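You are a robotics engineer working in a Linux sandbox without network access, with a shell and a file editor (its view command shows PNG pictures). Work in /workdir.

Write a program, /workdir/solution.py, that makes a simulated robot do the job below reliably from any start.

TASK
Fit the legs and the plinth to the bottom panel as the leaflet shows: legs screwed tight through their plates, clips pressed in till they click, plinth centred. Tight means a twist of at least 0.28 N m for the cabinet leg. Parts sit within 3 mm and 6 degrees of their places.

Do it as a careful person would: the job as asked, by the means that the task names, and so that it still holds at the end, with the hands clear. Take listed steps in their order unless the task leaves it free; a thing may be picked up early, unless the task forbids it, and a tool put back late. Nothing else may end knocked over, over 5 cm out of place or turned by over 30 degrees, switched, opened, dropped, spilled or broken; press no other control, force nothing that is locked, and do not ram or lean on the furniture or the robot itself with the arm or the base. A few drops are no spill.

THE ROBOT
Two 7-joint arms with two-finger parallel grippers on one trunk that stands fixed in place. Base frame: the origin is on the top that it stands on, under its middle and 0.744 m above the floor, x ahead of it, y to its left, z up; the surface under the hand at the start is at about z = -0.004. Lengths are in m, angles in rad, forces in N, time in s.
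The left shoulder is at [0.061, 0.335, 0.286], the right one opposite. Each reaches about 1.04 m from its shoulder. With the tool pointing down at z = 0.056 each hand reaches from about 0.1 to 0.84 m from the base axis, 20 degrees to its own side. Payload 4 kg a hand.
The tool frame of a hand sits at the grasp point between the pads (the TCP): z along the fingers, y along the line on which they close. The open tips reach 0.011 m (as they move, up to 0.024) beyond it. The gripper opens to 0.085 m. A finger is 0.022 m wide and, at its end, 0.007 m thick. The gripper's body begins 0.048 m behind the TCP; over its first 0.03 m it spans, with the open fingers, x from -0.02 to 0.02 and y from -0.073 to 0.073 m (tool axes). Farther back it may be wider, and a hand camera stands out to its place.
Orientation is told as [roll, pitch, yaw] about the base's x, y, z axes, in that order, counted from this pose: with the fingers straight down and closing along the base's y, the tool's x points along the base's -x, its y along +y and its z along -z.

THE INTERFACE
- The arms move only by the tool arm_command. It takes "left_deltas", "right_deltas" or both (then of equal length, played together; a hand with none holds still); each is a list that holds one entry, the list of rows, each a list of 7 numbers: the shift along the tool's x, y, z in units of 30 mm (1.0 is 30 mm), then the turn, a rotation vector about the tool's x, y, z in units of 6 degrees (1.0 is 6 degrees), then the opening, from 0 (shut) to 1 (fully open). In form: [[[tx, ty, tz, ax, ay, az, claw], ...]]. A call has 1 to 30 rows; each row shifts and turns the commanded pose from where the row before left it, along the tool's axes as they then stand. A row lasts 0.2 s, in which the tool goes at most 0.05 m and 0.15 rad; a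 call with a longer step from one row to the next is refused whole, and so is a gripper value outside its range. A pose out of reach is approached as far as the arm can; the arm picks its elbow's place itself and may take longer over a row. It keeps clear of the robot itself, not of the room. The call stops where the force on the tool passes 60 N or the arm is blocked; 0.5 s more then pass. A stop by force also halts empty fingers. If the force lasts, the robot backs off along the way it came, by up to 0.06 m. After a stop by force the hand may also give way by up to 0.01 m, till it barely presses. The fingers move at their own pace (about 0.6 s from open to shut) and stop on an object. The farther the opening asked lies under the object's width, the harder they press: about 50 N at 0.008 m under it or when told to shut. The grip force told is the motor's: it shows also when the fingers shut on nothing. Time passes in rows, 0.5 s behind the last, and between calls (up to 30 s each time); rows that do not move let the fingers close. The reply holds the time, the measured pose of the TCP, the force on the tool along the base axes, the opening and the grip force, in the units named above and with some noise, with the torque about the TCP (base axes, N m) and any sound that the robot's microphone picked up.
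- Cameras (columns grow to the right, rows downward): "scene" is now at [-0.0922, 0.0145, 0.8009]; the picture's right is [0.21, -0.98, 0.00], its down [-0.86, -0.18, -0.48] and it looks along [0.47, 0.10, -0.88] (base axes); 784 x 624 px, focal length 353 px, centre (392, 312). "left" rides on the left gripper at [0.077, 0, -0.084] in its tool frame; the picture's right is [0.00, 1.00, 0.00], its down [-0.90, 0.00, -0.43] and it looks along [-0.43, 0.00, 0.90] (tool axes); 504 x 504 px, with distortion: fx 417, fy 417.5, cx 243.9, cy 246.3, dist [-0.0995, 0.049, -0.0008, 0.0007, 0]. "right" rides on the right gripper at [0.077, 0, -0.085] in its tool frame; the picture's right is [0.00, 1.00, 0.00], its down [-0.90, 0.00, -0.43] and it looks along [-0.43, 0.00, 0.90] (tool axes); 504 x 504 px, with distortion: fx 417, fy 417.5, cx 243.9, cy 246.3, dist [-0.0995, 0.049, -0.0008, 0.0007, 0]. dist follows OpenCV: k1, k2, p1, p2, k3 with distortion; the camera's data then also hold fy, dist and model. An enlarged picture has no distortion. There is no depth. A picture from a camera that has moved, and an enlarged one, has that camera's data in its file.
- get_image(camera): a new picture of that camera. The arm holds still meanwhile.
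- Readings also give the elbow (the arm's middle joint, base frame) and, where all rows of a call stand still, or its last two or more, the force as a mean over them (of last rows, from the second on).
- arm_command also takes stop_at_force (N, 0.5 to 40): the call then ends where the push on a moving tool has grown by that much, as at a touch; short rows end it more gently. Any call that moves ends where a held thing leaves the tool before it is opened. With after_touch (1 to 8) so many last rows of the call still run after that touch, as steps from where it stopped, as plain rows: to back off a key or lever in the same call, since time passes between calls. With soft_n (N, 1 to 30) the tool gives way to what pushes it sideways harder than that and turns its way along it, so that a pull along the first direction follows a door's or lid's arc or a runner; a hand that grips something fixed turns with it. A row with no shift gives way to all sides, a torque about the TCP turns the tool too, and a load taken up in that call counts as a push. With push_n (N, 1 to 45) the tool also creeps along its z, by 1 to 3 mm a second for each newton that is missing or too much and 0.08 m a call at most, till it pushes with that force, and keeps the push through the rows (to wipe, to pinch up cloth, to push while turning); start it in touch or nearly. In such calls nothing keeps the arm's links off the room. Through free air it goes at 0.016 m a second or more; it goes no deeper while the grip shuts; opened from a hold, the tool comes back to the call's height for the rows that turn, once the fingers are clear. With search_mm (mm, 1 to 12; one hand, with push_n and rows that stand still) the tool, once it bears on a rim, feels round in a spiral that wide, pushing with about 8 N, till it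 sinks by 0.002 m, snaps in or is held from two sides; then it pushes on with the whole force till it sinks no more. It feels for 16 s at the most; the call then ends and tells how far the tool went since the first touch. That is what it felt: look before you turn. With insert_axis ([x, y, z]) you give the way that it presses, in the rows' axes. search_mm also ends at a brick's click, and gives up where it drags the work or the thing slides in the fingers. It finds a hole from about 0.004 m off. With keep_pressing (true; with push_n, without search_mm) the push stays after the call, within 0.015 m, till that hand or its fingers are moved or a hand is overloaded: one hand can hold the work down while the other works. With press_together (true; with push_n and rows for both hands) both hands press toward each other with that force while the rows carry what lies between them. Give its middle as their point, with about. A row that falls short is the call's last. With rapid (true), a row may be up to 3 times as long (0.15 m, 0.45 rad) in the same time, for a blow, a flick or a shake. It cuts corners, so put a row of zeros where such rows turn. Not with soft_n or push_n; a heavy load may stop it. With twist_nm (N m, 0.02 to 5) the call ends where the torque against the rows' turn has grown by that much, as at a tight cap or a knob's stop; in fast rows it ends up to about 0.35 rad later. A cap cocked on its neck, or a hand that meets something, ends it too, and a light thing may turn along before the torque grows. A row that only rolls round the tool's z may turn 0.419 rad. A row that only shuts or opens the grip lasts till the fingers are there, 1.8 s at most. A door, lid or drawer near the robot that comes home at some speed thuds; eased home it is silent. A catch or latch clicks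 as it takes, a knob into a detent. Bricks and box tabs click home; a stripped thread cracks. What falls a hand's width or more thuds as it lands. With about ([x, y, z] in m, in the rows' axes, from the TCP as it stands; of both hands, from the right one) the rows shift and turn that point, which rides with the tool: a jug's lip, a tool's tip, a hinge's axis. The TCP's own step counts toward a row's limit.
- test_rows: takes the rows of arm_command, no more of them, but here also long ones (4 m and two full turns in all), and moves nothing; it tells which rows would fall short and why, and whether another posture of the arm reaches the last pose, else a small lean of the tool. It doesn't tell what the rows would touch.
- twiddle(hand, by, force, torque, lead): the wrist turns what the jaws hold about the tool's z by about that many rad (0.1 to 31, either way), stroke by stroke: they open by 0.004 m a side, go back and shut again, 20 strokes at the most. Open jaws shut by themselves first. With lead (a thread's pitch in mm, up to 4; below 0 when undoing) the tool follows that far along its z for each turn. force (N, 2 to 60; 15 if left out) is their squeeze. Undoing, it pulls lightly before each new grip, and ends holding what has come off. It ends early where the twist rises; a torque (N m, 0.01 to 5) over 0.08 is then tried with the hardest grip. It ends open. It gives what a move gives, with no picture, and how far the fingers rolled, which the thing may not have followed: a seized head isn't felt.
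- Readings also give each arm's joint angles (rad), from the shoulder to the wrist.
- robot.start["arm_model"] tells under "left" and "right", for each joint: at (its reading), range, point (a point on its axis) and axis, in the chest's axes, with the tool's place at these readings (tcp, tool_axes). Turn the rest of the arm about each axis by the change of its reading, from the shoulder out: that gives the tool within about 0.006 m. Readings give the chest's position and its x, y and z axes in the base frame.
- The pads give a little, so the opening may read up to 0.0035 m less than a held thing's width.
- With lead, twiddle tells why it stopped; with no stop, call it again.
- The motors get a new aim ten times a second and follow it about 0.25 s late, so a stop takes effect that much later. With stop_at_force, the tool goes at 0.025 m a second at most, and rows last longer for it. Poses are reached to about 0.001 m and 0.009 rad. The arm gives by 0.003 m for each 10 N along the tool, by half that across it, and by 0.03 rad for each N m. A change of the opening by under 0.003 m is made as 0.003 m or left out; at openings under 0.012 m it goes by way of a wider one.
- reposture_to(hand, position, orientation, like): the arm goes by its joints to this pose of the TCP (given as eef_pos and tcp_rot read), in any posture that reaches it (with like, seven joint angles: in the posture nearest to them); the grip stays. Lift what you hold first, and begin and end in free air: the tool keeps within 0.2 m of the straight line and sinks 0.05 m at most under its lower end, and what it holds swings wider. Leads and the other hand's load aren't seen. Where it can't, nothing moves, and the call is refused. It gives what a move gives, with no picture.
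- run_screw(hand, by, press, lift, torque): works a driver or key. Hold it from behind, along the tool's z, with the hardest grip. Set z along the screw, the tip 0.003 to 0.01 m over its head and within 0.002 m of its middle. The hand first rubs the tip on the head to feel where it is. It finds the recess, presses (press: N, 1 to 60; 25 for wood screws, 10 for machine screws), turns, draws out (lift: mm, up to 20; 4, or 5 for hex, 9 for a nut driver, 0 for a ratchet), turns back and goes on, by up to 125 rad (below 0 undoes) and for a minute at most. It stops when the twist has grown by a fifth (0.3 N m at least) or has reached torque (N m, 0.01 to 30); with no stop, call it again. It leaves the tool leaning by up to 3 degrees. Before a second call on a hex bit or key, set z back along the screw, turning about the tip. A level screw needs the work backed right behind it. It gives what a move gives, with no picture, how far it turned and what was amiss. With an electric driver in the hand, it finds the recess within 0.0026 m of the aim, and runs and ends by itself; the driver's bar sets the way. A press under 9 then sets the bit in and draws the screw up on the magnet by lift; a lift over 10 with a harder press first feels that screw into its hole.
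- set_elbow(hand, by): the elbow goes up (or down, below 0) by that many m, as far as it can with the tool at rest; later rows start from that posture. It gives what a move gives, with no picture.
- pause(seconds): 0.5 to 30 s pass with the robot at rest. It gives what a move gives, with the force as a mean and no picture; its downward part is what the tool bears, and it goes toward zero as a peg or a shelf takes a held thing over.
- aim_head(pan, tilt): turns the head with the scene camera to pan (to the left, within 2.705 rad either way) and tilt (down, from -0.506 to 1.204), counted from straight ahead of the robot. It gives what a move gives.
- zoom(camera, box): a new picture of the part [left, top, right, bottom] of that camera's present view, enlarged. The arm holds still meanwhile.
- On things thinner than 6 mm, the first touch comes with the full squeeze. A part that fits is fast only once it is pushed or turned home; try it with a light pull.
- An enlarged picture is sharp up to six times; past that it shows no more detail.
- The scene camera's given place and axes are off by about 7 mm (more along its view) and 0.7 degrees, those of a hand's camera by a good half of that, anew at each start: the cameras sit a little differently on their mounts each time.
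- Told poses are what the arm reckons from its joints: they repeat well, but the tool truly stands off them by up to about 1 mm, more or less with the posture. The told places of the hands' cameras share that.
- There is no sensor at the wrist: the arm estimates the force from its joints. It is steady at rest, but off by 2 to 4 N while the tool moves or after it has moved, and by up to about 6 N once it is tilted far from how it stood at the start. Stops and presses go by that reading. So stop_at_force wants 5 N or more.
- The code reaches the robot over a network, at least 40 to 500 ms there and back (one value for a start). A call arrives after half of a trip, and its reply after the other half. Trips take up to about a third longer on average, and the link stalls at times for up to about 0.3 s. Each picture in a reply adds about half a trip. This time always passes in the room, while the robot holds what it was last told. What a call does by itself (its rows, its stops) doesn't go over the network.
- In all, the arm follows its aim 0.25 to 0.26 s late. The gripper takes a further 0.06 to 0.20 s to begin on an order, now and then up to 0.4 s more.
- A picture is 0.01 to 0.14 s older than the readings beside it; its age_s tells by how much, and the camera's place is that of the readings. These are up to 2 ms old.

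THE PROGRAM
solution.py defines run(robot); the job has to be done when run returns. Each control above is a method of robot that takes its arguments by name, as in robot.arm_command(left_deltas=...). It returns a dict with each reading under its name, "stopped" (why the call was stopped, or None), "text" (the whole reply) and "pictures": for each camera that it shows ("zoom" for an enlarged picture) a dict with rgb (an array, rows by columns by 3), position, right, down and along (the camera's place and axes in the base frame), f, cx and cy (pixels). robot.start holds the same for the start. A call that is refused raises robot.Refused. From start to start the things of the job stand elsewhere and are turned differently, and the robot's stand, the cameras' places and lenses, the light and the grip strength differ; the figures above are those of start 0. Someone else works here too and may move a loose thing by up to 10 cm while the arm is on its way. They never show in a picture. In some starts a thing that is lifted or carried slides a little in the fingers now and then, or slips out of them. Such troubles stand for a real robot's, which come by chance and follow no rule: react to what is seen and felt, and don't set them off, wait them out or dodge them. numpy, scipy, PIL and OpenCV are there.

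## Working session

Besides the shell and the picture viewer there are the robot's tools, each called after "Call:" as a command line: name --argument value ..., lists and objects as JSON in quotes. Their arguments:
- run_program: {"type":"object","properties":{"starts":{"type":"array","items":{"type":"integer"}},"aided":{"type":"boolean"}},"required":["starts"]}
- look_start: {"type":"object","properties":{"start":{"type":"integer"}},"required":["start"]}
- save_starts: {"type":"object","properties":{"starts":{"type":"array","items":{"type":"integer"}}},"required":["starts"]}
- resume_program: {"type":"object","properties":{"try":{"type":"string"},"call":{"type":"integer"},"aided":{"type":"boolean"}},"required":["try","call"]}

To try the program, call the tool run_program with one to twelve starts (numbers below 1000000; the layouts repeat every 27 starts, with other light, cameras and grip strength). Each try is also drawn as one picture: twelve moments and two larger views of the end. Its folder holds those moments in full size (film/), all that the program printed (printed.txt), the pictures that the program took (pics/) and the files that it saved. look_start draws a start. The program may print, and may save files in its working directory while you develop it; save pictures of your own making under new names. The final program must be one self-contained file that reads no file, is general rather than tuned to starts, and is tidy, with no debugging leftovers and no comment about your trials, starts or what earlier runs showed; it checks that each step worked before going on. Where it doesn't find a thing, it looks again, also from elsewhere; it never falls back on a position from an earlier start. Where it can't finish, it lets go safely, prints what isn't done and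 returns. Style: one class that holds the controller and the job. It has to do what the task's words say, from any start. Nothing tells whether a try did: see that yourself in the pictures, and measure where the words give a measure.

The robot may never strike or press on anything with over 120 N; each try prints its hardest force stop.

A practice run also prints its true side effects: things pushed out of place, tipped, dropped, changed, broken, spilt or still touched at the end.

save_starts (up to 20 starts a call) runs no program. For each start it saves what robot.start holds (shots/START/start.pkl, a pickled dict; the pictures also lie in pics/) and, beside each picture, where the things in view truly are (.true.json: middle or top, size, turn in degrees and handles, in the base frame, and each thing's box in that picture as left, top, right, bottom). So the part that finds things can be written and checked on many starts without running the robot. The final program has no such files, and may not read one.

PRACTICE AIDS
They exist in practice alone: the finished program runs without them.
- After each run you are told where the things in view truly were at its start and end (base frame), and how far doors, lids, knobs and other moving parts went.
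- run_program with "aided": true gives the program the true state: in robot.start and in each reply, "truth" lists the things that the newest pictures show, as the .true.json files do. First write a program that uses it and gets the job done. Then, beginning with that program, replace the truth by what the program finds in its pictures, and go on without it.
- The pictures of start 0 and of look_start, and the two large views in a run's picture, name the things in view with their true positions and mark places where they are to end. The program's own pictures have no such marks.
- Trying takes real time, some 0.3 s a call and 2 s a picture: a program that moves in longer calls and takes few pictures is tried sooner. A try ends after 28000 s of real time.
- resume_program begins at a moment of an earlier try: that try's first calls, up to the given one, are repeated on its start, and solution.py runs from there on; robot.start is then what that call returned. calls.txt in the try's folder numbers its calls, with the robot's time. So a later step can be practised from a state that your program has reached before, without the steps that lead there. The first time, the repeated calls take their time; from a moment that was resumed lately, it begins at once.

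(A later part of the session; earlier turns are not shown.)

Call:
run_program --starts '[122,129]' --aided true

```text
start 122: the program ran to its end; ended at 2145 s after 1438 calls; force stops 0; side effects: none; picture: runs/049_start122/film.png
truly, at the start (base frame, m): bottom panel middle [0.35, 0.353, 0.0], turned -47.0 degrees; leg plate middle [0.739, 0.624, 0.006], turned 25.0 degrees; leg plate middle [0.584, 0.695, 0.006], turned 43.0 degrees; leg plate middle [0.68, 0.508, 0.012], turned -135.0 degrees; leg plate middle [0.639, 0.124, 0.006], turned 170.0 degrees; plinth board middle [0.551, 0.19, 0.036], turned -135.0 degrees; cabinet leg middle [0.377, 0.091, 0.009], turned -27.0 degrees; cabinet leg middle [0.146, 0.186, 0.009], turned 35.0 degrees; cabinet leg middle [0.205, 0.284, 0.009], turned 110.0 degrees; cabinet leg middle [0.338, 0.029, 0.009], turned 134.0 degrees; plinth clip middle [0.827, 0.514, 0.002], turned 11.0 degrees; plinth clip middle [0.593, 0.318, 0.002], turned -45.0 degrees; leaflet middle [0.437, -0.126, 0.125], turned -136.0 degrees; plate holder middle [0.641, 0.469, -0.001], turned -135.0 degrees; leg holder middle [0.204, 0.057, 0.012], turned -135.0 degrees; plinth rest middle [0.551, 0.19, 0.005], turned -135.0 degrees
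truly, at the end (base frame, m): bottom panel middle [0.377, 0.304, 0.0], turned -78.0 degrees; leg plate middle [0.302, 0.412, 0.014], turned 101.0 degrees; leg plate middle [0.354, 0.174, 0.014], turned -79.0 degrees; leg plate middle [0.451, 0.195, 0.014], turned -78.0 degrees; leg plate middle [0.401, 0.433, 0.014], turned 102.0 degrees; plinth board middle [0.291, 0.285, 0.051], turned -78.0 degrees; cabinet leg middle [0.403, 0.424, 0.044], turned -114.0 degrees; cabinet leg middle [0.305, 0.403, 0.044], turned -92.0 degrees; cabinet leg middle [0.351, 0.184, 0.044], turned 139.0 degrees; cabinet leg middle [0.449, 0.205, 0.044], turned 50.0 degrees; plinth clip middle [0.281, 0.334, 0.017], turned 102.0 degrees; plinth clip middle [0.301, 0.236, 0.017], turned -78.0 degrees; plinth rest middle [0.555, 0.186, 0.005], turned -133.0 degrees; plate holder middle [0.641, 0.469, -0.001], turned -135.0 degrees; leg holder middle [0.204, 0.057, 0.012], turned -135.0 degrees
A leg is tight, with 0.80 N m after 3.2 turns.
A leg is tight, with 0.87 N m after 3.2 turns.
A leg is tight, with 0.80 N m after 3.2 turns.
A leg is tight, with 0.72 N m after 3.3 turns.
All parts are fitted: 2 clicks were heard, and the plinth is 0.2 mm off centre.
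EVAL  plate xy1.0 z0 leg xy0.4 z0 clip xy0.9 z1 plinth xy0.7 z1

start 129: the program ran to its end; ended at 1898 s after 1039 calls; force stops 0; side effects: none; picture: runs/049_start129/film.png
truly, at the start (base frame, m): bottom panel middle [0.36, 0.556, 0.004], turned -96.0 degrees; leg plate middle [0.233, 0.887, 0.01], turned 2.0 degrees; leg plate middle [0.591, 0.55, 0.01], turned -70.0 degrees; leg plate middle [0.148, 0.742, 0.01], turned -111.0 degrees; leg plate middle [0.313, 0.984, 0.01], turned 9.0 degrees; plinth board middle [0.514, 0.58, 0.04], turned -96.0 degrees; cabinet leg middle [0.222, 0.281, 0.012], turned 128.0 degrees; cabinet leg middle [0.467, 0.236, 0.012], turned -2.0 degrees; cabinet leg middle [0.495, 0.365, 0.012], turned 55.0 degrees; cabinet leg middle [0.168, 0.137, 0.012], turned 167.0 degrees; plinth clip middle [0.424, 1.044, 0.005], turned -129.0 degrees; plinth rest middle [0.514, 0.58, 0.009], turned -96.0 degrees; leg holder middle [0.328, 0.258, 0.071], turned -96.0 degrees; bush plate middle [0.294, -0.065, 0.002], turned -96.0 degrees; jig fence middle [0.373, -0.129, 0.003], turned -96.0 degrees; leaflet middle [0.629, 0.256, 0.128], turned -96.0 degrees
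truly, at the end (base frame, m): bottom panel middle [0.367, 0.554, 0.004], turned -107.0 degrees; leg plate middle [0.45, 0.655, 0.017], turned 72.0 degrees; leg plate middle [0.378, 0.423, 0.017], turned -107.0 degrees; leg plate middle [0.356, 0.685, 0.017], turned 72.0 degrees; leg plate middle [0.283, 0.452, 0.017], turned -108.0 degrees; plinth board middle [0.283, 0.58, 0.054], turned -107.0 degrees; cabinet leg middle [0.352, 0.676, 0.047], turned 119.0 degrees; cabinet leg middle [0.448, 0.646, 0.047], turned 45.0 degrees; cabinet leg middle [0.381, 0.432, 0.047], turned -108.0 degrees; cabinet leg middle [0.286, 0.462, 0.047], turned -154.0 degrees; plinth clip middle [0.268, 0.532, 0.02], turned 73.0 degrees; plinth clip middle [0.298, 0.628, 0.02], turned 73.0 degrees; plinth rest middle [0.516, 0.58, 0.009], turned -97.0 degrees; leg holder middle [0.328, 0.258, 0.071], turned -96.0 degrees; plate holder middle [0.407, 0.853, 0.003], turned -96.0 degrees
A leg is tight, with 0.75 N m after 3.3 turns.
A leg is tight, with 0.85 N m after 3.1 turns.
A leg is tight, with 0.93 N m after 3.1 turns.
A leg is tight, with 0.89 N m after 3.1 turns.
All parts are fitted: 2 clicks were heard, and the plinth is 0.2 mm off centre.
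EVAL  plate xy1.3 z1 leg xy1.1 z1 clip xy0.7 z0 plinth xy0.3 z0
```

```bash
cd /workdir && cat tr.sh; grep -n "^twist\|^stroke\|FAIL\|^panel\|> tighten\|> shift" runs/049_start122/trace.txt | awk '/tighten/{f=1} f' | cut -c1-260 | head -90
```

```text
#!/bin/bash
# tr.sh run from to : trace between two checkpoints
sed -n "/^CHECKPOINT $2 /,/^CHECKPOINT $3 /p" /workdir/runs/$1/trace.txt | sed -E 's/ real [0-9]*\([^)]*\)//; s/ T \[[^]]*\]//; s/t=[0-9.]*\([^)]*\)//; s/arm_comma //; s/\{.stop_at_force.: ([0-9]*)\}/s\1/; s/STOP stopped[^:]*: (the force on the tool changed by as much as was asked)?/STOP /; s/; the comm.*//; s/ pics.*//; s/^ *//; s/, / /g' | cut -c1-${4:-130} | grep -v "^> \|reposture l p\|reposture r p"
635:> tighten ('leg', array([0.391, 0.235, 0.035]))
636:twist 5.8 right 1.2 p=(0.0 0.0 65.5) r=(0.0 0.0 0.0) hold p=(2.3 0.0 70.3) r=(0.0 10.0 0.0) 0.24530796970339155
659:stroke 2.4001826785088403 0.00 0.95 [0 0 0 0 0 0 0 0] -0.04 [ 0.3 -0.3 -0.9] [0.5 0.3 3.5] [ 1.7  0.  -0.1]
665:stroke 4.8033354262719286 0.00 0.95 [0 0 0 0 0 0 0 0] -0.21 [-0.5  0.5 -0.7] [0.4 1.6 4. ] [ 1.8  0.1 -0.2]
671:stroke 7.210520834142915 0.00 0.95 [0 0 0 0 0 0 0 0] 0.05 [-0.6  0.1 -0.8] [-1.3 -0.9  4.3] [ 1.9  0.1 -0.3]
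677:stroke 9.618673241469468 0.00 0.95 [0 0 0 0 0 0 0 0] -0.02 [-0.5  0.9 -0.9] [-0.7  0.8  3.7] [ 2.   0.3 -0.3]
683:stroke 12.022829480425074 0.00 0.95 [0 0 0 0 0 0 0 0] -0.17 [-0.1  0.2 -0.2] [-0.2 -0.1  1.9] [ 2.1  0.2 -0.2]
689:stroke 14.42301805583211 0.00 0.95 [0 0 0 0 0 0 0 0] -0.11 [-0.3  0.8 -0.3] [-1.7  1.2  3.2] [ 2.1  0.2 -0.2]
695:stroke 16.828201732469992 0.00 0.95 [0 0 0 0 0 0 0 0] -0.18 [-0.1 -0.1  0.3] [-0.4 -0.3  4.1] [ 2.1  0.2 -0.3]
709:stroke 19.206393317717414 0.53 0.93 [-0.02  0.57  0.7   0.62  0.64  0.63  0.54  0.56] -0.02 [-2.1  0.2 -1.8] [-3.4  0.1  1. ] [ 5.1  1.3 -0.1]
762:FAIL tighten stopped in row 1 (right hand): the held thing left the tool; the commanded pose is now the measured one
763:FAIL advance stopped in row 1 (right hand): the held thing left the tool; the commanded pose is now the measured one
771:> tighten ('leg', array([0.465, 0.302, 0.035]))
772:twist 11.0 right 0.8 p=(4.6 0.0 64.7) r=(0.0 20.0 0.0) hold p=(0.0 0.0 70.5) r=(0.0 0.0 0.0) 0.22400000000000006
781:FAIL tighten the leg has been moved
782:FAIL advance the leg has been moved
794:panel p=(3.9 -1.1 -1.5) r=(-0.0 0.0 -1.7) 0.05
813:panel p=(-0.8 1.5 -1.1) r=(0.0 -0.0 0.1) 0.83
816:> tighten ('leg', array([0.23 , 0.432, 0.035]))
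817:twist 11.9 left 1.2 p=(-4.6 0.0 64.7) r=(0.0 -20.0 0.0) hold p=(-10.3 0.0 65.7) r=(0.0 -50.0 0.0) 0.22399999999999992
825:FAIL tighten the leg has been moved
826:FAIL advance the leg has been moved
838:panel p=(-0.9 -0.7 0.8) r=(-0.0 -0.0 -0.1) 0.78
841:> tighten ('leg', array([0.311, 0.489, 0.035]))
842:twist 8.6 left 1.2 p=(0.0 0.0 65.5) r=(0.0 0.0 0.0) hold p=(-6.7 0.0 68.7) r=(0.0 -30.0 0.0) 0.24530796970339136
865:stroke 2.408993774465407 0.00 0.95 [0 0 0 0 0 0 0 0] -0.17 [-0.4 -0.2 -0.3] [ 0.4 -1.6  6.5] [-1.5 -0.3  1.8]
871:stroke 4.813994149057863 0.00 0.95 [0 0 0 0 0 0 0 0] -0.02 [ 0.3 -0.4 -0.4] [ 2.  -0.3  4.9] [-1.6 -0.1  1.8]
876:stroke 7.217006111273957 0.00 0.95 [0 0 0 0 0 0 0 0] -0.16 [ 0.1 -0.2 -1.7] [ 0.  -0.4  6.7] [-1.6 -0.4  1.7]
882:stroke 9.625005630247479 0.00 0.95 [0 0 0 0 0 0 0 0] -0.14 [-0.4 -0.4  0.1] [ 0.7 -0.4  3.6] [-1.6 -0.3  1.8]
887:stroke 12.030012913814788 0.00 0.95 [0 0 0 0 0 0 0 0] -0.1 [ 0.   0.1 -1.5] [-1.  -0.6  3.4] [-1.6 -0.4  1.6]
893:stroke 14.439973484587476 0.00 0.95 [0 0 0 0 0 0 0 0] -0.21 [ 0.4  0.3 -0.9] [2.5 0.8 3.6] [-1.5 -0.4  1.5]
899:stroke 16.84696462222715 0.00 0.95 [0 0 0 0 0 0 0 0] -0.07 [ 0.1 -0.3 -0.6] [-0.3  0.   3.7] [-1.5 -0.4  1.5]
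917:stroke 19.233949757298184 0.65 0.91 [0.64 0.44 0.76 0.79 0.68 0.86 0.68 0.38] -0.05 [ 0.3  0.  -2. ] [3.6 1.2 0.2] [-4.5 -0.1  2.1]
952:FAIL tighten stopped in row 1 (left hand): the held thing left the tool; the commanded pose is now the measured one
953:FAIL advance stopped in row 1 (left hand): the held thing left the tool; the commanded pose is now the measured one
961:> tighten ('leg', array([0.355, 0.248, 0.035]))
962:twist 12.4 right 1.2 p=(0.0 0.0 65.5) r=(0.0 0.0 0.0) hold p=(0.0 0.0 70.5) r=(0.0 0.0 0.0) 0.24530796970339136
977:FAIL tighten the leg has been moved
978:FAIL advance the leg has been moved
992:panel p=(4.0 -3.4 -7.0) r=(0.0 0.0 -0.1) 0.05
1007:panel p=(0.4 0.5 -0.9) r=(0.0 -0.0 -0.0) 0.79
1010:> tighten ('leg', array([0.443, 0.262, 0.035]))
1011:twist 11.4 right 0.8 p=(2.3 0.0 65.3) r=(0.0 10.0 0.0) hold p=(-11.7 0.0 63.7) r=(0.0 -60.0 0.0) 0.22400000000000014
1034:stroke 1.6044776657325541 0.00 0.95 [0 0 0 0 0 0 0 0] 0.03 [-1.7  1.1 -0.3] [0.3 0.4 2.6] [ 0.4 -1.1 -2.2]
1039:stroke 3.207298027366254 0.00 0.95 [0 0 0 0 0 0 0 0] -0.1 [-2.   0.6 -1. ] [0.2 0.6 2.7] [ 0.3 -1.3 -2.2]
1045:stroke 4.810770215302408 0.00 0.95 [0 0 0 0 0 0 0 0] -0.13 [-1.4  1.   0. ] [ 1.8 -1.1  2.7] [ 0.3 -1.3 -2.4]
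1050:stroke 6.41207735202887 0.00 0.95 [0 0 0 0 0 0 0 0] -0.13 [-1.5  0.9 -1. ] [ 1.4 -0.1  3.7] [ 0.5 -1.2 -2.3]
1056:stroke 8.0157172245812 0.00 0.95 [0 0 0 0 0 0 0 0] 0.03 [-1.4  1.   0.1] [-0.7  0.1  2. ] [ 0.4 -1.3 -2.4]
1061:stroke 9.614701432003098 0.00 0.95 [0 0 0 0 0 0 0 0] -0.12 [-1.5  0.5 -0.7] [-0.6 -1.5  3.2] [ 0.5 -1.2 -2.5]
1067:stroke 11.218353769731618 0.00 0.95 [0 0 0 0 0 0 0 0] 0.03 [-1.1  1.4  0. ] [ 1.9 -1.5  2. ] [ 0.2 -1.2 -2.3]
1072:stroke 12.816830410223101 0.00 0.95 [0 0 0 0 0 0 0 0] 0.03 [-1.7  0.7 -1. ] [ 0.  -1.6  3.4] [ 0.5 -1.1 -2.5]
1078:stroke 14.4174585503106 0.00 0.95 [0 0 0 0 0 0 0 0] -0.15 [-1.   1.1  0.2] [ 1.4 -0.8  3. ] [ 0.2 -1.  -2.4]
1083:stroke 16.021280498677033 0.00 0.95 [0 0 0 0 0 0 0 0] -0.11 [-0.7  1.2 -0.9] [ 1.1 -0.9  3.5] [ 0.3 -1.  -2.4]
1090:stroke 17.621586408235412 0.00 0.95 [0 0 0 0 0 0 0 0] 0.01 [-1.4  0.7  0.8] [ 1.9 -0.4  1.2] [ 0.4 -1.  -2.4]
1107:stroke 19.211914306276118 0.77 0.91 [0.78 0.76 0.77 0.91 0.92 0.79 0.63 0.61] -0.09 [-2.5  0.8  0.8] [-0.7 -1.4  2. ] [ 2.8  0.2 -2.4]
1147:stroke 20.04725412729441 0.80 0.76 [0.37 0.49 0.7  0.74 1.   1.02 1.   1.1 ] -0.17 [-3.9  1.   0.7] [-3.4 -1.6  0.7] [ 3.3 -0.2 -2.4]
1163:panel p=(-1.8 -0.8 0.3) r=(-0.0 -0.0 -1.6) 0.79
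1166:> tighten ('leg', array([0.242, 0.407, 0.035]))
1167:twist 8.7 left 0.8 p=(-2.3 0.0 65.3) r=(0.0 -10.0 0.0) hold p=(-2.3 0.0 70.3) r=(0.0 -10.0 0.0) 0.24534057960313066
1189:stroke 1.6075249785387284 0.00 0.95 [0 0 0 0 0 0 0 0] -0.04 [ 0.3 -2.  -0.4] [1.8 2.  3. ] [-1.5  1.3  1.2]
1195:stroke 3.2110500854238695 0.00 0.95 [0 0 0 0 0 0 0 0] -0.1 [-0.3 -1.7  0.2] [1.1 3.4 2.8] [-1.5  1.2  1.1]
1200:stroke 4.815925799779799 0.00 0.95 [0 0 0 0 0 0 0 0] -0.06 [-0.1 -1.9 -1.6] [1.4 1.7 0.3] [-1.6  1.2  1.1]
1206:stroke 6.414297802603395 0.00 0.95 [0 0 0 0 0 0 0 0] -0.16 [ 0.7 -2.1 -0.1] [0.  1.8 3.4] [-1.7  1.2  1.3]
1211:stroke 8.018324943675296 0.00 0.95 [0 0 0 0 0 0 0 0] -0.08 [ 1.1 -2.1 -0.6] [-0.1  0.9  4.6] [-1.7  1.2  1.1]
1217:stroke 9.621175454271341 0.00 0.95 [0 0 0 0 0 0 0 0] -0.19 [ 0.  -1.9  0.2] [-0.3  0.6  2.8] [-1.7  1.1  1. ]
1222:stroke 11.220696206342447 0.00 0.95 [0 0 0 0 0 0 0 0] -0.1 [ 0.5 -1.6 -1.5] [0.7 1.7 2.2] [-1.7  1.3  1.2]
1228:stroke 12.829398543817288 0.00 0.95 [0 0 0 0 0 0 0 0] -0.03 [ 0.4 -1.8 -0.8] [1.1 4.6 3.4] [-1.6  1.3  1.2]
1234:stroke 14.428081506454841 0.00 0.95 [0 0 0 0 0 0 0 0] -0.07 [-0.2 -1.5  0. ] [2.7 1.9 4.8] [-1.7  1.3  1. ]
1239:stroke 16.03611517732003 0.00 0.95 [0 0 0 0 0 0 0 0] -0.09 [ 0.7 -1.5 -1.2] [1.8 2.  3.7] [-1.7  1.4  1.2]
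1246:stroke 17.6367912668056 0.00 0.95 [0 0 0 0 0 0 0 0] -0.14 [-0.7 -1.1  0.1] [ 0.   1.1 -2.7] [-1.7  1.3  1.1]
1260:stroke 19.20900950880847 0.53 0.93 [0.27 0.47 0.53 0.54 0.74 0.54 0.54 0.61] 0.04 [ 0.  -0.2  0.4] [ 1.8  4.6 -1.4] [-3.3 -0.7  1.6]
1296:FAIL tighten stopped in row 1 (left hand): the held thing left the tool; the commanded pose is now the measured one
1297:FAIL advance stopped in row 1 (left hand): the held thing left the tool; the commanded pose is now the measured one
1305:> tighten ('leg', array([0.33 , 0.456, 0.035]))
1306:twist 6.6 left 1.2 p=(0.0 0.0 65.5) r=(0.0 0.0 0.0) hold p=(-2.3 0.0 70.3) r=(0.0 -10.0 0.0) 0.24530796970339147
1321:FAIL tighten the leg has been moved
1322:FAIL advance the leg has been moved
1334:panel p=(2.4 2.4 -1.1) r=(0.0 -0.0 0.8) 0.04
1349:panel p=(0.2 0.7 -1.1) r=(-0.0 -0.0 -0.0) 0.81
1352:> tighten ('leg', array([0.362, 0.209, 0.035]))
1353:twist 9.0 right 1.2 p=(0.0 0.0 65.5) r=(0.0 0.0 0.0) hold p=(10.3 0.0 65.7) r=(0.0 50.0 0.0) 0.24530796970339142
1404:stroke 19.900387840161173 0.87 0.83 [0.79 0.98 0.94 1.03 0.72 0.86 0.8  0.86] -0.12 [-1.2  0.5 -0.3] [-2.6  2.1 -0.2] [ 4.1 -1.1 -1.2]
1420:panel p=(-0.5 0.6 0.0) r=(0.0 0.0 -0.8) 0.82
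1423:> tighten ('leg', array([0.278, 0.418, 0.035]))
1424:twist 7.0 left 1.2 p=(0.0 0.0 65.5) r=(0.0 0.0 0.0) hold p=(-2.3 0.0 70.3) r=(0.0 -10.0 0.0) 0.24534057960313052
1485:stroke 20.190114077791407 0.80 0.77 [0.47 0.59 0.72 0.89 1.   1.05 0.86 0.86] -0.08 [1.2 1.9 0.2] [ 2.3  2.1 -0.2] [-2.7 -0.2  2.8]
1501:panel p=(7.1 1.3 0.0) r=(0.0 -0.0 -1.0) 0.80
1504:> tighten ('leg', array([0.376, 0.449, 0.035]))
1505:twist 5.7 left 1.2 p=(0.0 0.0 65.5) r=(0.0 0.0 0.0) hold p=(-2.3 0.0 70.3) r=(0.0 -10.0 0.0) 0.24534057960313052
1577:FAIL tighten stopped in row 1 (left hand): the held thing left the tool; the commanded pose is now the measured one
```

```bash
cd /workdir && sed -n 695,770p runs/049_start122/trace.txt | sed -E 's/ real [0-9]*\([^)]*\)//; s/arm_comma //; s/, / /g' | cut -c1-200; echo; sed -n 917,956p runs/049_start122/trace.txt | sed -E 's/ real [0-9]*\([^)]*\)//; s/arm_comma //; s/, / /g' | cut -c1-200
```

```text
stroke 16.828201732469992 0.00 0.95 [0 0 0 0 0 0 0 0] -0.18 [-0.1 -0.1  0.3] [-0.4 -0.3  4.1] [ 2.1  0.2 -0.3]
   #421 t=701.1(+1.3) r p [0.3906 0.2357 0.1017] F [0.0 1.0 0.1] T [-0.26 0.02 0.01] w 0.0552 0.1   
   #422 t=705.3(+4.2) r p [0.3913 0.2362 0.1004] F [-0.1 0.6 -0.2] T [-0.21 0.13 -0.02] w 0.0552 0.0   
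   #423 t=707.0(+1.7) r p [0.3908 0.2363 0.1003] F [-0.1 0.6 -0.1] T [-0.21 0.13 -0.04] w 0.0415 44.8   
   #424 t=713.6(+6.6) r p [0.3909 0.236 0.1] F [-0.3 1.3 0.5] T [-0.21 0.15 0.02] w 0.0415 45.0 {'twist_nm': 0.48}  
   #425 t=718.0(+4.4) r p [0.3906 0.2359 0.1001] F [-0.4 0.5 0.3] T [-0.08 -0.32 -0.18] w 0.0415 44.8 {'twist_nm': 0.48} STOP stopped in row 16 (right hand): the torque grew by the amount asked; the c
   #426 t=718.8(+0.8) r p [0.3892 0.2368 0.1] F [-0.3 -0.4 0.9] T [0.05 -0.21 -0.04] w 0.0415 45.2   
   #427 t=719.5(+0.7) r p [0.3882 0.2362 0.1001] F [-1.5 1.1 1.1] T [-0.17 0.54 0.55] w 0.0415 44.8   
   #428 t=720.3(+0.8) r p [0.3884 0.2363 0.1001] F [-3.9 -0.8 2.4] T [-0.19 -0.12 0.68] w 0.0415 44.8   
   #429 t=721.1(+0.8) r p [0.3885 0.2363 0.1] F [-2.7 -0.6 1.8] T [-0.31 0.31 0.6] w 0.0415 44.8   
   #430 t=721.9(+0.8) r p [0.3885 0.2363 0.1] F [-2.7 -0.4 0.6] T [-0.25 -0.03 0.62] w 0.0415 45.1   
   #431 t=722.6(+0.7) r p [0.3886 0.2363 0.1] F [-1.5 1.5 0.7] T [-0.21 0.03 0.61] w 0.0418 45.0   
   #432 t=723.4(+0.8) r p [0.3885 0.2361 0.1] F [-3.4 -0.1 1.0] T [-0.19 0.04 0.52] w 0.0418 45.1   
   #433 t=724.2(+0.8) r p [0.3887 0.236 0.0999] F [-3.4 0.1 1.0] T [-0.19 -0.09 0.54] w 0.0418 44.9   
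stroke 19.206393317717414 0.53 0.93 [-0.02  0.57  0.7   0.62  0.64  0.63  0.54  0.56] -0.02 [-2.1  0.2 -1.8] [-3.4  0.1  1. ] [ 5.1  1.3 -0.1]
   #434 t=725.6(+1.4) r p [0.3886 0.2365 0.0998] F [0.7 1.4 0.3] T [-0.24 -0.01 -0.06] w 0.0552 0.1   
   #435 t=729.5(+3.9) r p [0.3893 0.2362 0.1001] F [0.5 0.4 1.1] T [0.01 -0.04 -0.05] w 0.0552 0.0   
   #436 t=730.3(+0.8) r p [0.3916 0.2359 0.102] F [-0.2 1.3 0.9] T [-0.29 -0.12 -0.06] w 0.0552 0.1   
   #437 t=731.5(+1.2) r p [0.3906 0.2367 0.1022] F [-1.2 1.9 1.6] T [0.22 0.18 0.11] w 0.0418 45.3   
   #438 t=732.5(+1.0) r p [0.3923 0.2352 0.102] F [1.7 0.8 1.6] T [-0.1 0.27 -0.03] w 0.0418 44.8 {'twist_nm': 0.48} STOP stopped in row 2 (right hand): the torque grew by the amount asked; the comman
   #439 t=734.0(+1.5) r p [0.3905 0.2364 0.1021] F [-1.3 2.9 1.3] T [-0.73 -0.33 0.07] w 0.0418 44.8   
   #440 t=734.7(+0.7) r p [0.3908 0.236 0.1021] F [-2.9 0.3 2.3] T [-0.59 -0.21 0.3] w 0.0418 45.0   
   #441 t=736.3(+1.6) r p [0.3908 0.236 0.1021] F [-0.9 1.2 1.6] T [-0.73 -0.28 0.22] w 0.0418 45.5   
   #442 t=737.1(+0.8) r p [0.3907 0.2361 0.1021] F [-0.4 1.6 0.7] T [-0.46 0.03 0.4] w 0.0418 44.7   
   #443 t=737.8(+0.7) r p [0.3906 0.236 0.1021] F [0.2 1.6 0.3] T [-0.36 0.12 0.36] w 0.0415 45.1   
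   #444 t=738.6(+0.8) r p [0.3905 0.236 0.102] F [-0.3 1.4 0.7] T [-0.39 0.09 0.18] w 0.0415 44.9   
   #445 t=739.4(+0.8) r p [0.3905 0.236 0.102] F [0.1 1.2 0.6] T [-0.28 0.19 0.15] w 0.0415 44.8   
   #446 t=740.1(+0.7) r p [0.3903 0.2359 0.102] F [-0.1 1.4 1.2] T [-0.29 0.03 0.26] w 0.0415 45.1   
   #447 t=740.9(+0.8) r p [0.3906 0.2361 0.102] F [-1.4 -1.2 1.6] T [-0.29 0.04 0.19] w 0.0412 44.6   
   #448 t=741.7(+0.8) r p [0.3902 0.2363 0.102] F [-0.5 1.0 1.1] T [-0.22 0.18 0.45] w 0.0412 44.8   
   #449 t=742.5(+0.8) r p [0.3901 0.2361 0.1018] F [-1.3 -0.3 1.5] T [-0.3 0.17 0.54] w 0.0412 44.8   
   #450 t=743.3(+0.8) r p [0.3903 0.2363 0.1018] F [-1.4 -0.7 1.5] T [-0.22 0.15 0.61] w 0.0412 44.9   
   #451 t=744.1(+0.8) r p [0.3897 0.2362 0.1018] F [-1.9 -1.0 2.0] T [-0.37 0.16 0.54] w 0.0415 44.7   
   #452 t=744.8(+0.7) r p [0.39 0.2364 0.1018] F [-1.5 0.6 0.7] T [-0.35 0.15 0.79] w 0.0415 44.9   
   #453 t=745.6(+0.8) r p [0.3899 0.2363 0.1018] F [-1.9 1.5 0.6] T [-0.32 0.05 0.85] w 0.0415 45.0   
   #454 t=746.4(+0.8) r p [0.3901 0.2362 0.1018] F [-2.2 0.8 1.6] T [-0.37 0.16 0.77] w 0.0415 44.4   
   #455 t=747.1(+0.7) r p [0.3905 0.2364 0.1017] F [-3.2 1.5 1.1] T [-0.52 0.0 0.62] w 0.0418 44.4   
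   #456 t=747.9(+0.8) r p [0.3906 0.2364 0.1017] F [-1.0 2.6 0.9] T [-0.34 -0.03 0.56] w 0.0418 44.3   
   #457 t=748.7(+0.8) r p [0.3898 0.236 0.1018] F [-2.7 0.4 1.1] T [-0.46 0.01 0.64] w 0.0418 44.1   
   #458 t=749.5(+0.8) r p [0.3904 0.2362 0.1017] F [-2.5 0.8 0.8] T [-0.42 0.02 0.56] w 0.0418 45.1   
   #459 t=750.2(+0.7) r p [0.3904 0.2362 0.1017] F [-0.6 1.5 0.4] T [-0.27 0.1 0.53] w 0.0418 45.1   
   #460 t=751.0(+0.8) r p [0.3905 0.2361 0.1017] F [-1.5 -0.5 1.7] T [-0.5 0.15 0.4] w 0.0418 44.4   
   #461 t=751.8(+0.8) r p [0.3903 0.236 0.1018] F [-1.0 0.6 0.9] T [-0.37 0.01 0.4] w 0.0418 45.2   
   #462 t=752.6(+0.8) r p [0.3906 0.2358 0.1018] F [-1.9 -0.8 1.1] T [-0.26 0.03 0.42] w 0.0415 44.9   
   #463 t=754.1(+1.5) r p [0.3905 0.2357 0.1018] F [-0.6 0.9 -1.1] T [-0.06 0.14 0.17] w 0.0415 44.6   
   #464 t=754.9(+0.8) r p [0.3911 0.2362 0.1019] F [-0.8 -1.4 0.4] T [-0.17 0.12 0.3] w 0.0415 44.4   
   #465 t=755.6(+0.7) r p [0.3907 0.2362 0.102] F [-0.7 0.1 0.3] T [-0.24 -0.05 0.35] w 0.0412 45.1   
   #466 t=756.4(+0.8) r p [0.39 0.2361 0.1021] F [-0.8 0.0 1.7] T [-0.39 0.08 0.43] w 0.0412 44.8   
   #467 t=757.2(+0.8) r p [0.3902 0.2363 0.1021] F [-1.4 -0.4 -0.1] T [-0.19 -0.16 0.49] w 0.0412 45.0   
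   #468 t=758.0(+0.8) r p [0.39 0.2362 0.1021] F [-2.2 -0.1 0.4] T [-0.36 -0.06 0.63] w 0.0412 44.7   
   #469 t=758.8(+0.8) r p [0.3902 0.2363 0.102] F [-2.0 -0.7 -0.9] T [-0.02 -0.14 0.64] w 0.0412 45.2   
   #470 t=759.8(+1.0) r p [0.39 0.2364 0.102] F [-2.6 -0.4 -0.1] T [-0.03 0.04 0.78] w 0.0415 44.6   
   #471 t=760.6(+0.8) r p [0.39 0.2361 0.102] F [-3.4 -1.1 1.1] T [-0.18 0.04 0.65] w 0.0415 45.2   
   #472 t=761.4(+0.8) r p [0.3891 0.2362 0.1018] F [-2.9 -1.0 -0.9] T [0.2 0.02 0.67] w 0.0415 44.8   
   #473 t=762.1(+0.7) r p [0.3901 0.2361 0.1017] F [-3.2 -1.3 -0.3] T [0.15 -0.25 0.7] w 0.0415 45.1   
   #474 t=762.9(+0.8) r p [0.3903 0.236 0.1017] F [-3.4 -2.2 0.5] T [0.02 -0.15 0.64] w 0.0415 45.2   
   #475 t=763.7(+0.8) r p [0.3911 0.2359 0.1018] F [-3.3 -2.7 0.4] T [-0.04 -0.16 0.64] w 0.0415 45.1   
   #476 t=764.5(+0.8) r p [0.3911 0.2361 0.1018] F [-1.6 -2.4 1.0] T [-0.11 -0.15 0.27] w 0.0415 45.5   
   #477 t=765.2(+0.7) r p [0.3903 0.2363 0.1019] F [-1.2 -1.7 0.3] T [-0.23 -0.04 0.29] w 0.0412 44.9   
   #478 t=766.0(+0.8) r p [0.3902 0.2363 0.1019] F [-1.9 0.3 0.1] T [-0.13 -0.07 0.3] w 0.0412 44.8   
   #479 t=766.8(+0.8) r p [0.3905 0.2358 0.102] F [-1.6 -0.4 -0.4] T [0.1 -0.25 0.29] w 0.0412 44.6   
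   #480 t=767.5(+0.7) r p [0.3904 0.2359 0.102] F [-2.1 -0.5 -1.1] T [0.08 -0.29 0.28] w 0.0409 45.1   
   #481 t=768.3(+0.8) r p [0.3903 0.2363 0.102] F [-1.6 -2.2 0.7] T [0.04 -0.04 0.34] w 0.0409 45.1   
   #482 t=769.1(+0.8) r p [0.39 0.2363 0.102] F [-1.6 -1.9 1.4] T [0.07 -0.13 0.43] w 0.0409 44.9   
   #483 t=769.9(+0.8) r p [0.3906 0.2363 0.102] F [-2.9 -0.9 0.4] T [-0.04 -0.12 0.45] w 0.0409 45.6   
   #484 t=770.8(+0.9) r p [0.3905 0.2362 0.102] F [-1.2 0.2 0.1] T [-0.37 0.22 0.42] w 0.0409 44.6   
   #485 t=771.6(+0.8) r p [0.3909 0.2363 0.1033] F [0.0 0.9 2.3] T [-0.11 0.15 0.07] w 0.0 22.8  STOP stopped in row 1 (right hand): the held thing left the tool; the commanded pose is now the measure
FAIL tighten stopped in row 1 (right hand): the held thing left the tool; the commanded pose is now the measured one
FAIL advance stopped in row 1 (right hand): the held thing left the tool; the commanded pose is now the measured one
> recover
   #486 t=772.6(+1.0) l p [0.3163 0.4712 0.1049] F [2.5 0.3 0.0] T [0.01 0.24 0.02] w 0.0521 0.2   
   #487 t=774.0(+1.4) l p [0.3165 0.471 0.1801] F [0.9 -1.0 -0.5] T [0.08 -0.01 -0.29] w 0.0521 0.1   
   #488 t=775.7(+1.7) r p [0.3911 0.2362 0.1023] F [-0.3 0.8 2.3] T [-0.05 0.03 0.06] w 0.0081 0.0   
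   #489 t=777.1(+1.4) r p [0.3908 0.2358 0.1776] F [-0.7 0.4 0.0] T [0.01 -0.04 0.08] w 0.0081 0.1   
CHECKPOINT 489 leg
> advance leg

stroke 19.233949757298184 0.65 0.91 [0.64 0.44 0.76 0.79 0.68 0.86 0.68 0.38] -0.05 [ 0.3  0.  -2. ] [3.6 1.2 0.2] [-4.5 -0.1  2.1]
   #594 t=1001.7(+0.9) l p [0.3118 0.4909 0.0989] F [0.7 0.8 0.4] T [-0.1 0.03 -0.18] w 0.0552 0.1   
   #595 t=1005.9(+4.2) l p [0.3117 0.491 0.0994] F [2.0 0.0 0.7] T [-0.11 0.15 -0.09] w 0.0552 0.2   
   #596 t=1006.7(+0.8) l p [0.3119 0.4913 0.1003] F [1.5 -0.8 0.9] T [0.08 0.02 -0.12] w 0.0552 0.2   
   #597 t=1007.9(+1.2) l p [0.3112 0.4909 0.1014] F [1.9 -0.5 2.2] T [-0.14 0.02 -0.04] w 0.0415 44.5   
   #598 t=1010.6(+2.7) l p [0.3115 0.4911 0.1012] F [0.1 -0.9 1.7] T [-0.22 0.18 -0.07] w 0.0415 44.4 {'twist_nm': 0.48} STOP stopped in row 9 (left hand): the torque grew by the amount asked; the com
   #599 t=1011.4(+0.8) l p [0.3122 0.4916 0.1007] F [1.2 1.3 -0.9] T [0.18 -0.18 0.08] w 0.0415 44.9   
   #600 t=1012.1(+0.7) l p [0.3126 0.4919 0.1007] F [1.9 -0.2 1.3] T [0.1 0.05 0.58] w 0.0415 45.2   
   #601 t=1012.9(+0.8) l p [0.3124 0.492 0.1007] F [3.1 2.6 -0.1] T [0.02 -0.06 0.67] w 0.0415 44.4   
   #602 t=1013.7(+0.8) l p [0.3122 0.492 0.1007] F [3.0 1.8 0.7] T [0.08 -0.02 0.78] w 0.0415 44.5   
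   #603 t=1014.7(+1.0) l p [0.3123 0.4924 0.1009] F [4.1 2.0 -0.1] T [0.19 -0.08 0.53] w 0.0415 44.5   
   #604 t=1015.4(+0.7) l p [0.312 0.4926 0.1009] F [4.5 2.5 -0.5] T [0.15 0.19 0.54] w 0.0418 45.1   
   #605 t=1016.2(+0.8) l p [0.3118 0.4926 0.1009] F [4.3 3.0 0.2] T [-0.05 0.2 0.54] w 0.0418 44.7   
   #606 t=1017.0(+0.8) l p [0.3121 0.4924 0.1009] F [4.2 2.1 0.3] T [0.17 -0.01 0.54] w 0.0418 44.9   
   #607 t=1017.8(+0.8) l p [0.3119 0.4926 0.1009] F [1.8 1.2 1.3] T [0.04 0.0 0.57] w 0.0418 44.7   
   #608 t=1018.5(+0.7) l p [0.3119 0.4927 0.1009] F [2.5 2.3 0.0] T [0.11 -0.05 0.62] w 0.0418 44.6   
   #609 t=1019.3(+0.8) l p [0.3122 0.4918 0.1008] F [1.6 2.0 -0.2] T [0.25 -0.08 0.49] w 0.0418 44.9   
   #610 t=1020.0(+0.7) l p [0.312 0.4923 0.1008] F [0.1 1.9 0.1] T [-0.03 -0.12 0.21] w 0.0415 45.0   
   #611 t=1020.8(+0.8) l p [0.312 0.4922 0.1008] F [1.7 1.3 0.2] T [0.16 -0.16 0.28] w 0.0415 45.2   
   #612 t=1021.6(+0.8) l p [0.3119 0.4923 0.1008] F [1.0 0.3 0.0] T [-0.04 -0.11 0.4] w 0.0412 45.2   
   #613 t=1022.4(+0.8) l p [0.3118 0.4923 0.1008] F [2.4 1.5 0.4] T [-0.05 0.02 0.35] w 0.0412 44.8   
   #614 t=1023.2(+0.8) l p [0.3124 0.4919 0.1008] F [1.0 2.0 0.0] T [-0.16 0.01 0.44] w 0.0412 44.7   
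   #615 t=1024.0(+0.8) l p [0.3125 0.492 0.1007] F [3.0 0.2 0.8] T [-0.24 0.04 0.48] w 0.0412 45.3   
   #616 t=1024.8(+0.8) l p [0.3121 0.4923 0.1007] F [3.3 2.6 0.1] T [-0.36 0.18 0.54] w 0.0412 44.9   
   #617 t=1025.6(+0.8) l p [0.3117 0.4927 0.1007] F [3.0 1.9 0.2] T [-0.11 0.15 0.52] w 0.0412 45.3   
   #618 t=1026.4(+0.8) l p [0.3117 0.4928 0.1006] F [3.7 2.5 0.6] T [-0.31 0.29 0.48] w 0.0412 45.0   
   #619 t=1027.2(+0.8) l p [0.3119 0.4926 0.1006] F [4.3 3.6 0.8] T [-0.39 0.32 0.49] w 0.0412 45.2   
   #620 t=1027.9(+0.7) l p [0.3114 0.4924 0.1008] F [0.1 2.1 0.4] T [0.02 -0.15 -0.01] w 0.0409 44.6   
   #621 t=1028.7(+0.8) l p [0.312 0.4919 0.101] F [1.7 0.4 -0.3] T [0.11 -0.26 -0.06] w 0.0403 45.0   
   #622 t=1029.5(+0.8) l p [0.3117 0.4921 0.101] F [0.3 0.9 -0.7] T [0.16 -0.25 -0.03] w 0.04 44.9   
   #623 t=1030.3(+0.8) l p [0.3117 0.4926 0.101] F [0.8 1.1 0.6] T [-0.01 -0.12 0.03] w 0.04 44.7   
   #624 t=1031.0(+0.7) l p [0.3122 0.4922 0.1007] F [1.4 1.3 1.4] T [-0.19 0.16 0.06] w 0.04 45.3   
   #625 t=1031.8(+0.8) l p [0.3123 0.4925 0.1007] F [1.4 1.9 1.8] T [-0.24 0.1 0.18] w 0.0397 44.7   
   #626 t=1032.6(+0.8) l p [0.312 0.4927 0.1007] F [1.3 2.1 1.1] T [0.08 -0.1 0.16] w 0.0397 44.7   
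   #627 t=1033.5(+0.9) l p [0.3117 0.4918 0.1007] F [0.4 0.9 0.3] T [-0.18 -0.09 -0.11] w 0.0 26.4  STOP stopped in row 1 (left hand): the held thing left the tool; the commanded pose is now the measu
FAIL tighten stopped in row 1 (left hand): the held thing left the tool; the commanded pose is now the measured one
FAIL advance stopped in row 1 (left hand): the held thing left the tool; the commanded pose is now the measured one
> recover
   #628 t=1034.5(+1.0) l p [0.3117 0.4919 0.1006] F [0.3 0.9 0.4] T [-0.19 -0.1 -0.11] w 0.0081 0.0   
   #629 t=1035.8(+1.3) l p [0.3108 0.4919 0.1756] F [1.0 -0.4 -0.1] T [-0.13 0.03 -0.19] w 0.0081 0.0   
```

```bash
cd /workdir && sed -n 813,826p runs/049_start122/trace.txt | cut -c1-200; grep -n "FAIL tighten" runs/049_start122/trace.txt runs/049_start129/trace.txt | cut -c1-150; cat dev/t73.py; ls dev | tr '\n' ' '; ls *.md 2>/dev/null
```

```text
panel p=(-0.8 1.5 -1.1) r=(0.0 -0.0 0.1) 0.83
CHECKPOINT 518 leg
> advance leg
> tighten ('leg', array([0.23 , 0.432, 0.035]))
twist 11.9 left 1.2 p=(-4.6 0.0 64.7) r=(0.0 -20.0 0.0) hold p=(-10.3 0.0 65.7) r=(0.0 -50.0 0.0) 0.22399999999999992
> make_room right 
   #519 t=841.0(+2.5) real 909(+1.2) arm_comma l p [0.3208, 0.345, 0.2798] F [1.6, 2.1, 0.1] T [-0.1, 0.33, 0.05] w 0.0561 0.1   
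   #520 t=849.7(+8.7) real 914(+4.3) reposture l p [0.2346, 0.4338, 0.1741] F [2.3, 0.8, -0.7] T [-0.12, 0.27, 0.01] w 0.0561 0.1 dq 2.74 off 0.01 q [-0.56  0.23 -0.    2.17 -0.01  1.1  -0.03]  
   #521 t=851.4(+1.7) real 915(+1.0) arm_comma r p [0.5208, -0.0139, 0.4965] F [-0.5, 1.9, 0.7] T [-0.2, 0.02, -0.13] w 0.0552 0.1   
   #522 t=857.1(+5.7) real 917(+2.8) reposture r p [0.3593, 0.2373, 0.1789] F [-0.8, 1.3, 1.5] T [-0.44, -0.33, -0.2] w 0.0552 0.1 dq 1.73 off 0.03 q [ 0.52  0.89 -0.36  1.34 -0.74  0.96 -1.26]  
   view 152 right look_at pics/573_zoom.png
before grasp p=(-1.0 0.9 -0.0) r=(-0.0 -0.0 0.1) 0.22
FAIL tighten the leg has been moved
FAIL advance the leg has been moved
runs/049_start122/trace.txt:762:FAIL tighten stopped in row 1 (right hand): the held thing left the tool; the commanded pose is now the measured one
runs/049_start122/trace.txt:781:FAIL tighten the leg has been moved
runs/049_start122/trace.txt:825:FAIL tighten the leg has been moved
runs/049_start122/trace.txt:952:FAIL tighten stopped in row 1 (left hand): the held thing left the tool; the commanded pose is now the measured one
runs/049_start122/trace.txt:977:FAIL tighten the leg has been moved
runs/049_start122/trace.txt:1296:FAIL tighten stopped in row 1 (left hand): the held thing left the tool; the commanded pose is now the measured one
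runs/049_start122/trace.txt:1321:FAIL tighten the leg has been moved
runs/049_start122/trace.txt:1577:FAIL tighten stopped in row 1 (left hand): the held thing left the tool; the commanded pose is now the measured one
runs/049_start122/trace.txt:1595:FAIL tighten the leg has been moved
exec(open('/workdir/dev/lib.py').read())
log=lambda *a:None
run=sys.argv[1]; R=records(run); ims=[]
for n in map(int,sys.argv[2:]):
    d=R[n]; v=unpack(d); j=offline(d)
    items=[(SHAPES[h.kind],j.tool(k)@h.pose) for k,h in j.held.items() if h]
    im=draw(v,items); cv2.putText(im,str(n),(5,25),0,0.8,(0,0,255),2); ims.append(im)
    print(n,[(t['name'][-5:],t['centre'],t['yaw'],t['tilt']) for t in d['truth'] or [] if t['name']=='plinth clip'])
sheet(ims,3,size=400)
at.py base0.py drop.py e1.py e10.py e2.py e3.py e4.py e40.py e41.py e42.py e43.py e5.py e50.py e6.py e7.py e8.py e9.py full.py insp.py lib.py lint.py mont.py moved.py ortho0.py plot.py plot2.py plot3.py probe.py probe2.py res.py slim.py sub.py t1.py t10.py t11.py t12.py t13.py t14.py t15.py t16.py t17.py t18.py t19.py t2.py t20.py t21.py t22.py t23.py t24.py t25.py t26.py t27.py t28.py t29.py t3.py t30.py t31.py t32.py t33.py t34.py t35.py t36.py t37.py t38.py t39.py t4.py t40.py t41.py t42.py t43.py t44.py t45.py t46.py t47.py t48.py t49.py t5.py t50.py t51.py t52.py t53.py t6.py t60.py t61.py t62.py t63.py t64.py t7.py t70.py t71.py t72.py t73.py t74.py t75.py t76.py t77.py t8.py t80.py t81.py t82.py t83.py t9.py trace.py truthmap.py tw.py v.py wrap.py NOTES.md
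```

```bash
cd /workdir && tail -75 runs/048_start122/calls.txt | awk '{printf "%s:%s ", $1, substr($4,1,4)}'; echo; ls runs/048_start122/pics | sort -n | grep png | tail -12; cat runs/048_start122/pics/$(ls runs/048_start122/pics | sort -n | grep json | tail -1)
```

```text
1348:zoom 1349:arm_ 1350:zoom 1351:arm_ 1352:zoom 1353:arm_ 1354:repo 1355:arm_ 1356:repo 1357:zoom 1358:repo 1359:repo 1360:arm_ 1361:zoom 1362:arm_ 1363:zoom 1364:arm_ 1365:zoom 1366:repo 1367:arm_ 1368:repo 1369:arm_ 1370:repo 1371:zoom 1372:repo 1373:repo 1374:arm_ 1375:zoom 1376:arm_ 1377:zoom 1378:arm_ 1379:zoom 1380:arm_ 1381:repo 1382:arm_ 1383:repo 1384:zoom 1385:repo 1386:repo 1387:repo 1388:arm_ 1389:zoom 1390:arm_ 1391:zoom 1392:arm_ 1393:zoom 1394:repo 1395:arm_ 1396:repo 1397:repo 1398:arm_ 1399:repo 1400:zoom 1401:repo 1402:repo 1403:arm_ 1404:zoom 1405:arm_ 1406:zoom 1407:arm_ 1408:zoom 1409:arm_ 1410:repo 1411:arm_ 1412:repo 1413:repo 1414:zoom 1415:repo 1416:repo 1417:arm_ 1418:zoom 1419:arm_ 1420:zoom 1421:arm_ 1422:zoom 
1453_zoom.png
1458_zoom.png
1460_zoom.png
1462_zoom.png
1469_zoom.png
1473_zoom.png
1475_zoom.png
1477_zoom.png
1483_zoom.png
1487_zoom.png
1489_zoom.png
1491_zoom.png
{"position": [0.3888, 0.4137, 0.3856], "right": [-0.0004, -1.0, 0.0062], "down": [-0.9965, 0.001, 0.0831], "along": [-0.0831, -0.0061, -0.9965], "f": 396.3, "cx": 244.2, "cy": 245.5, "age_s": 0.039}
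```

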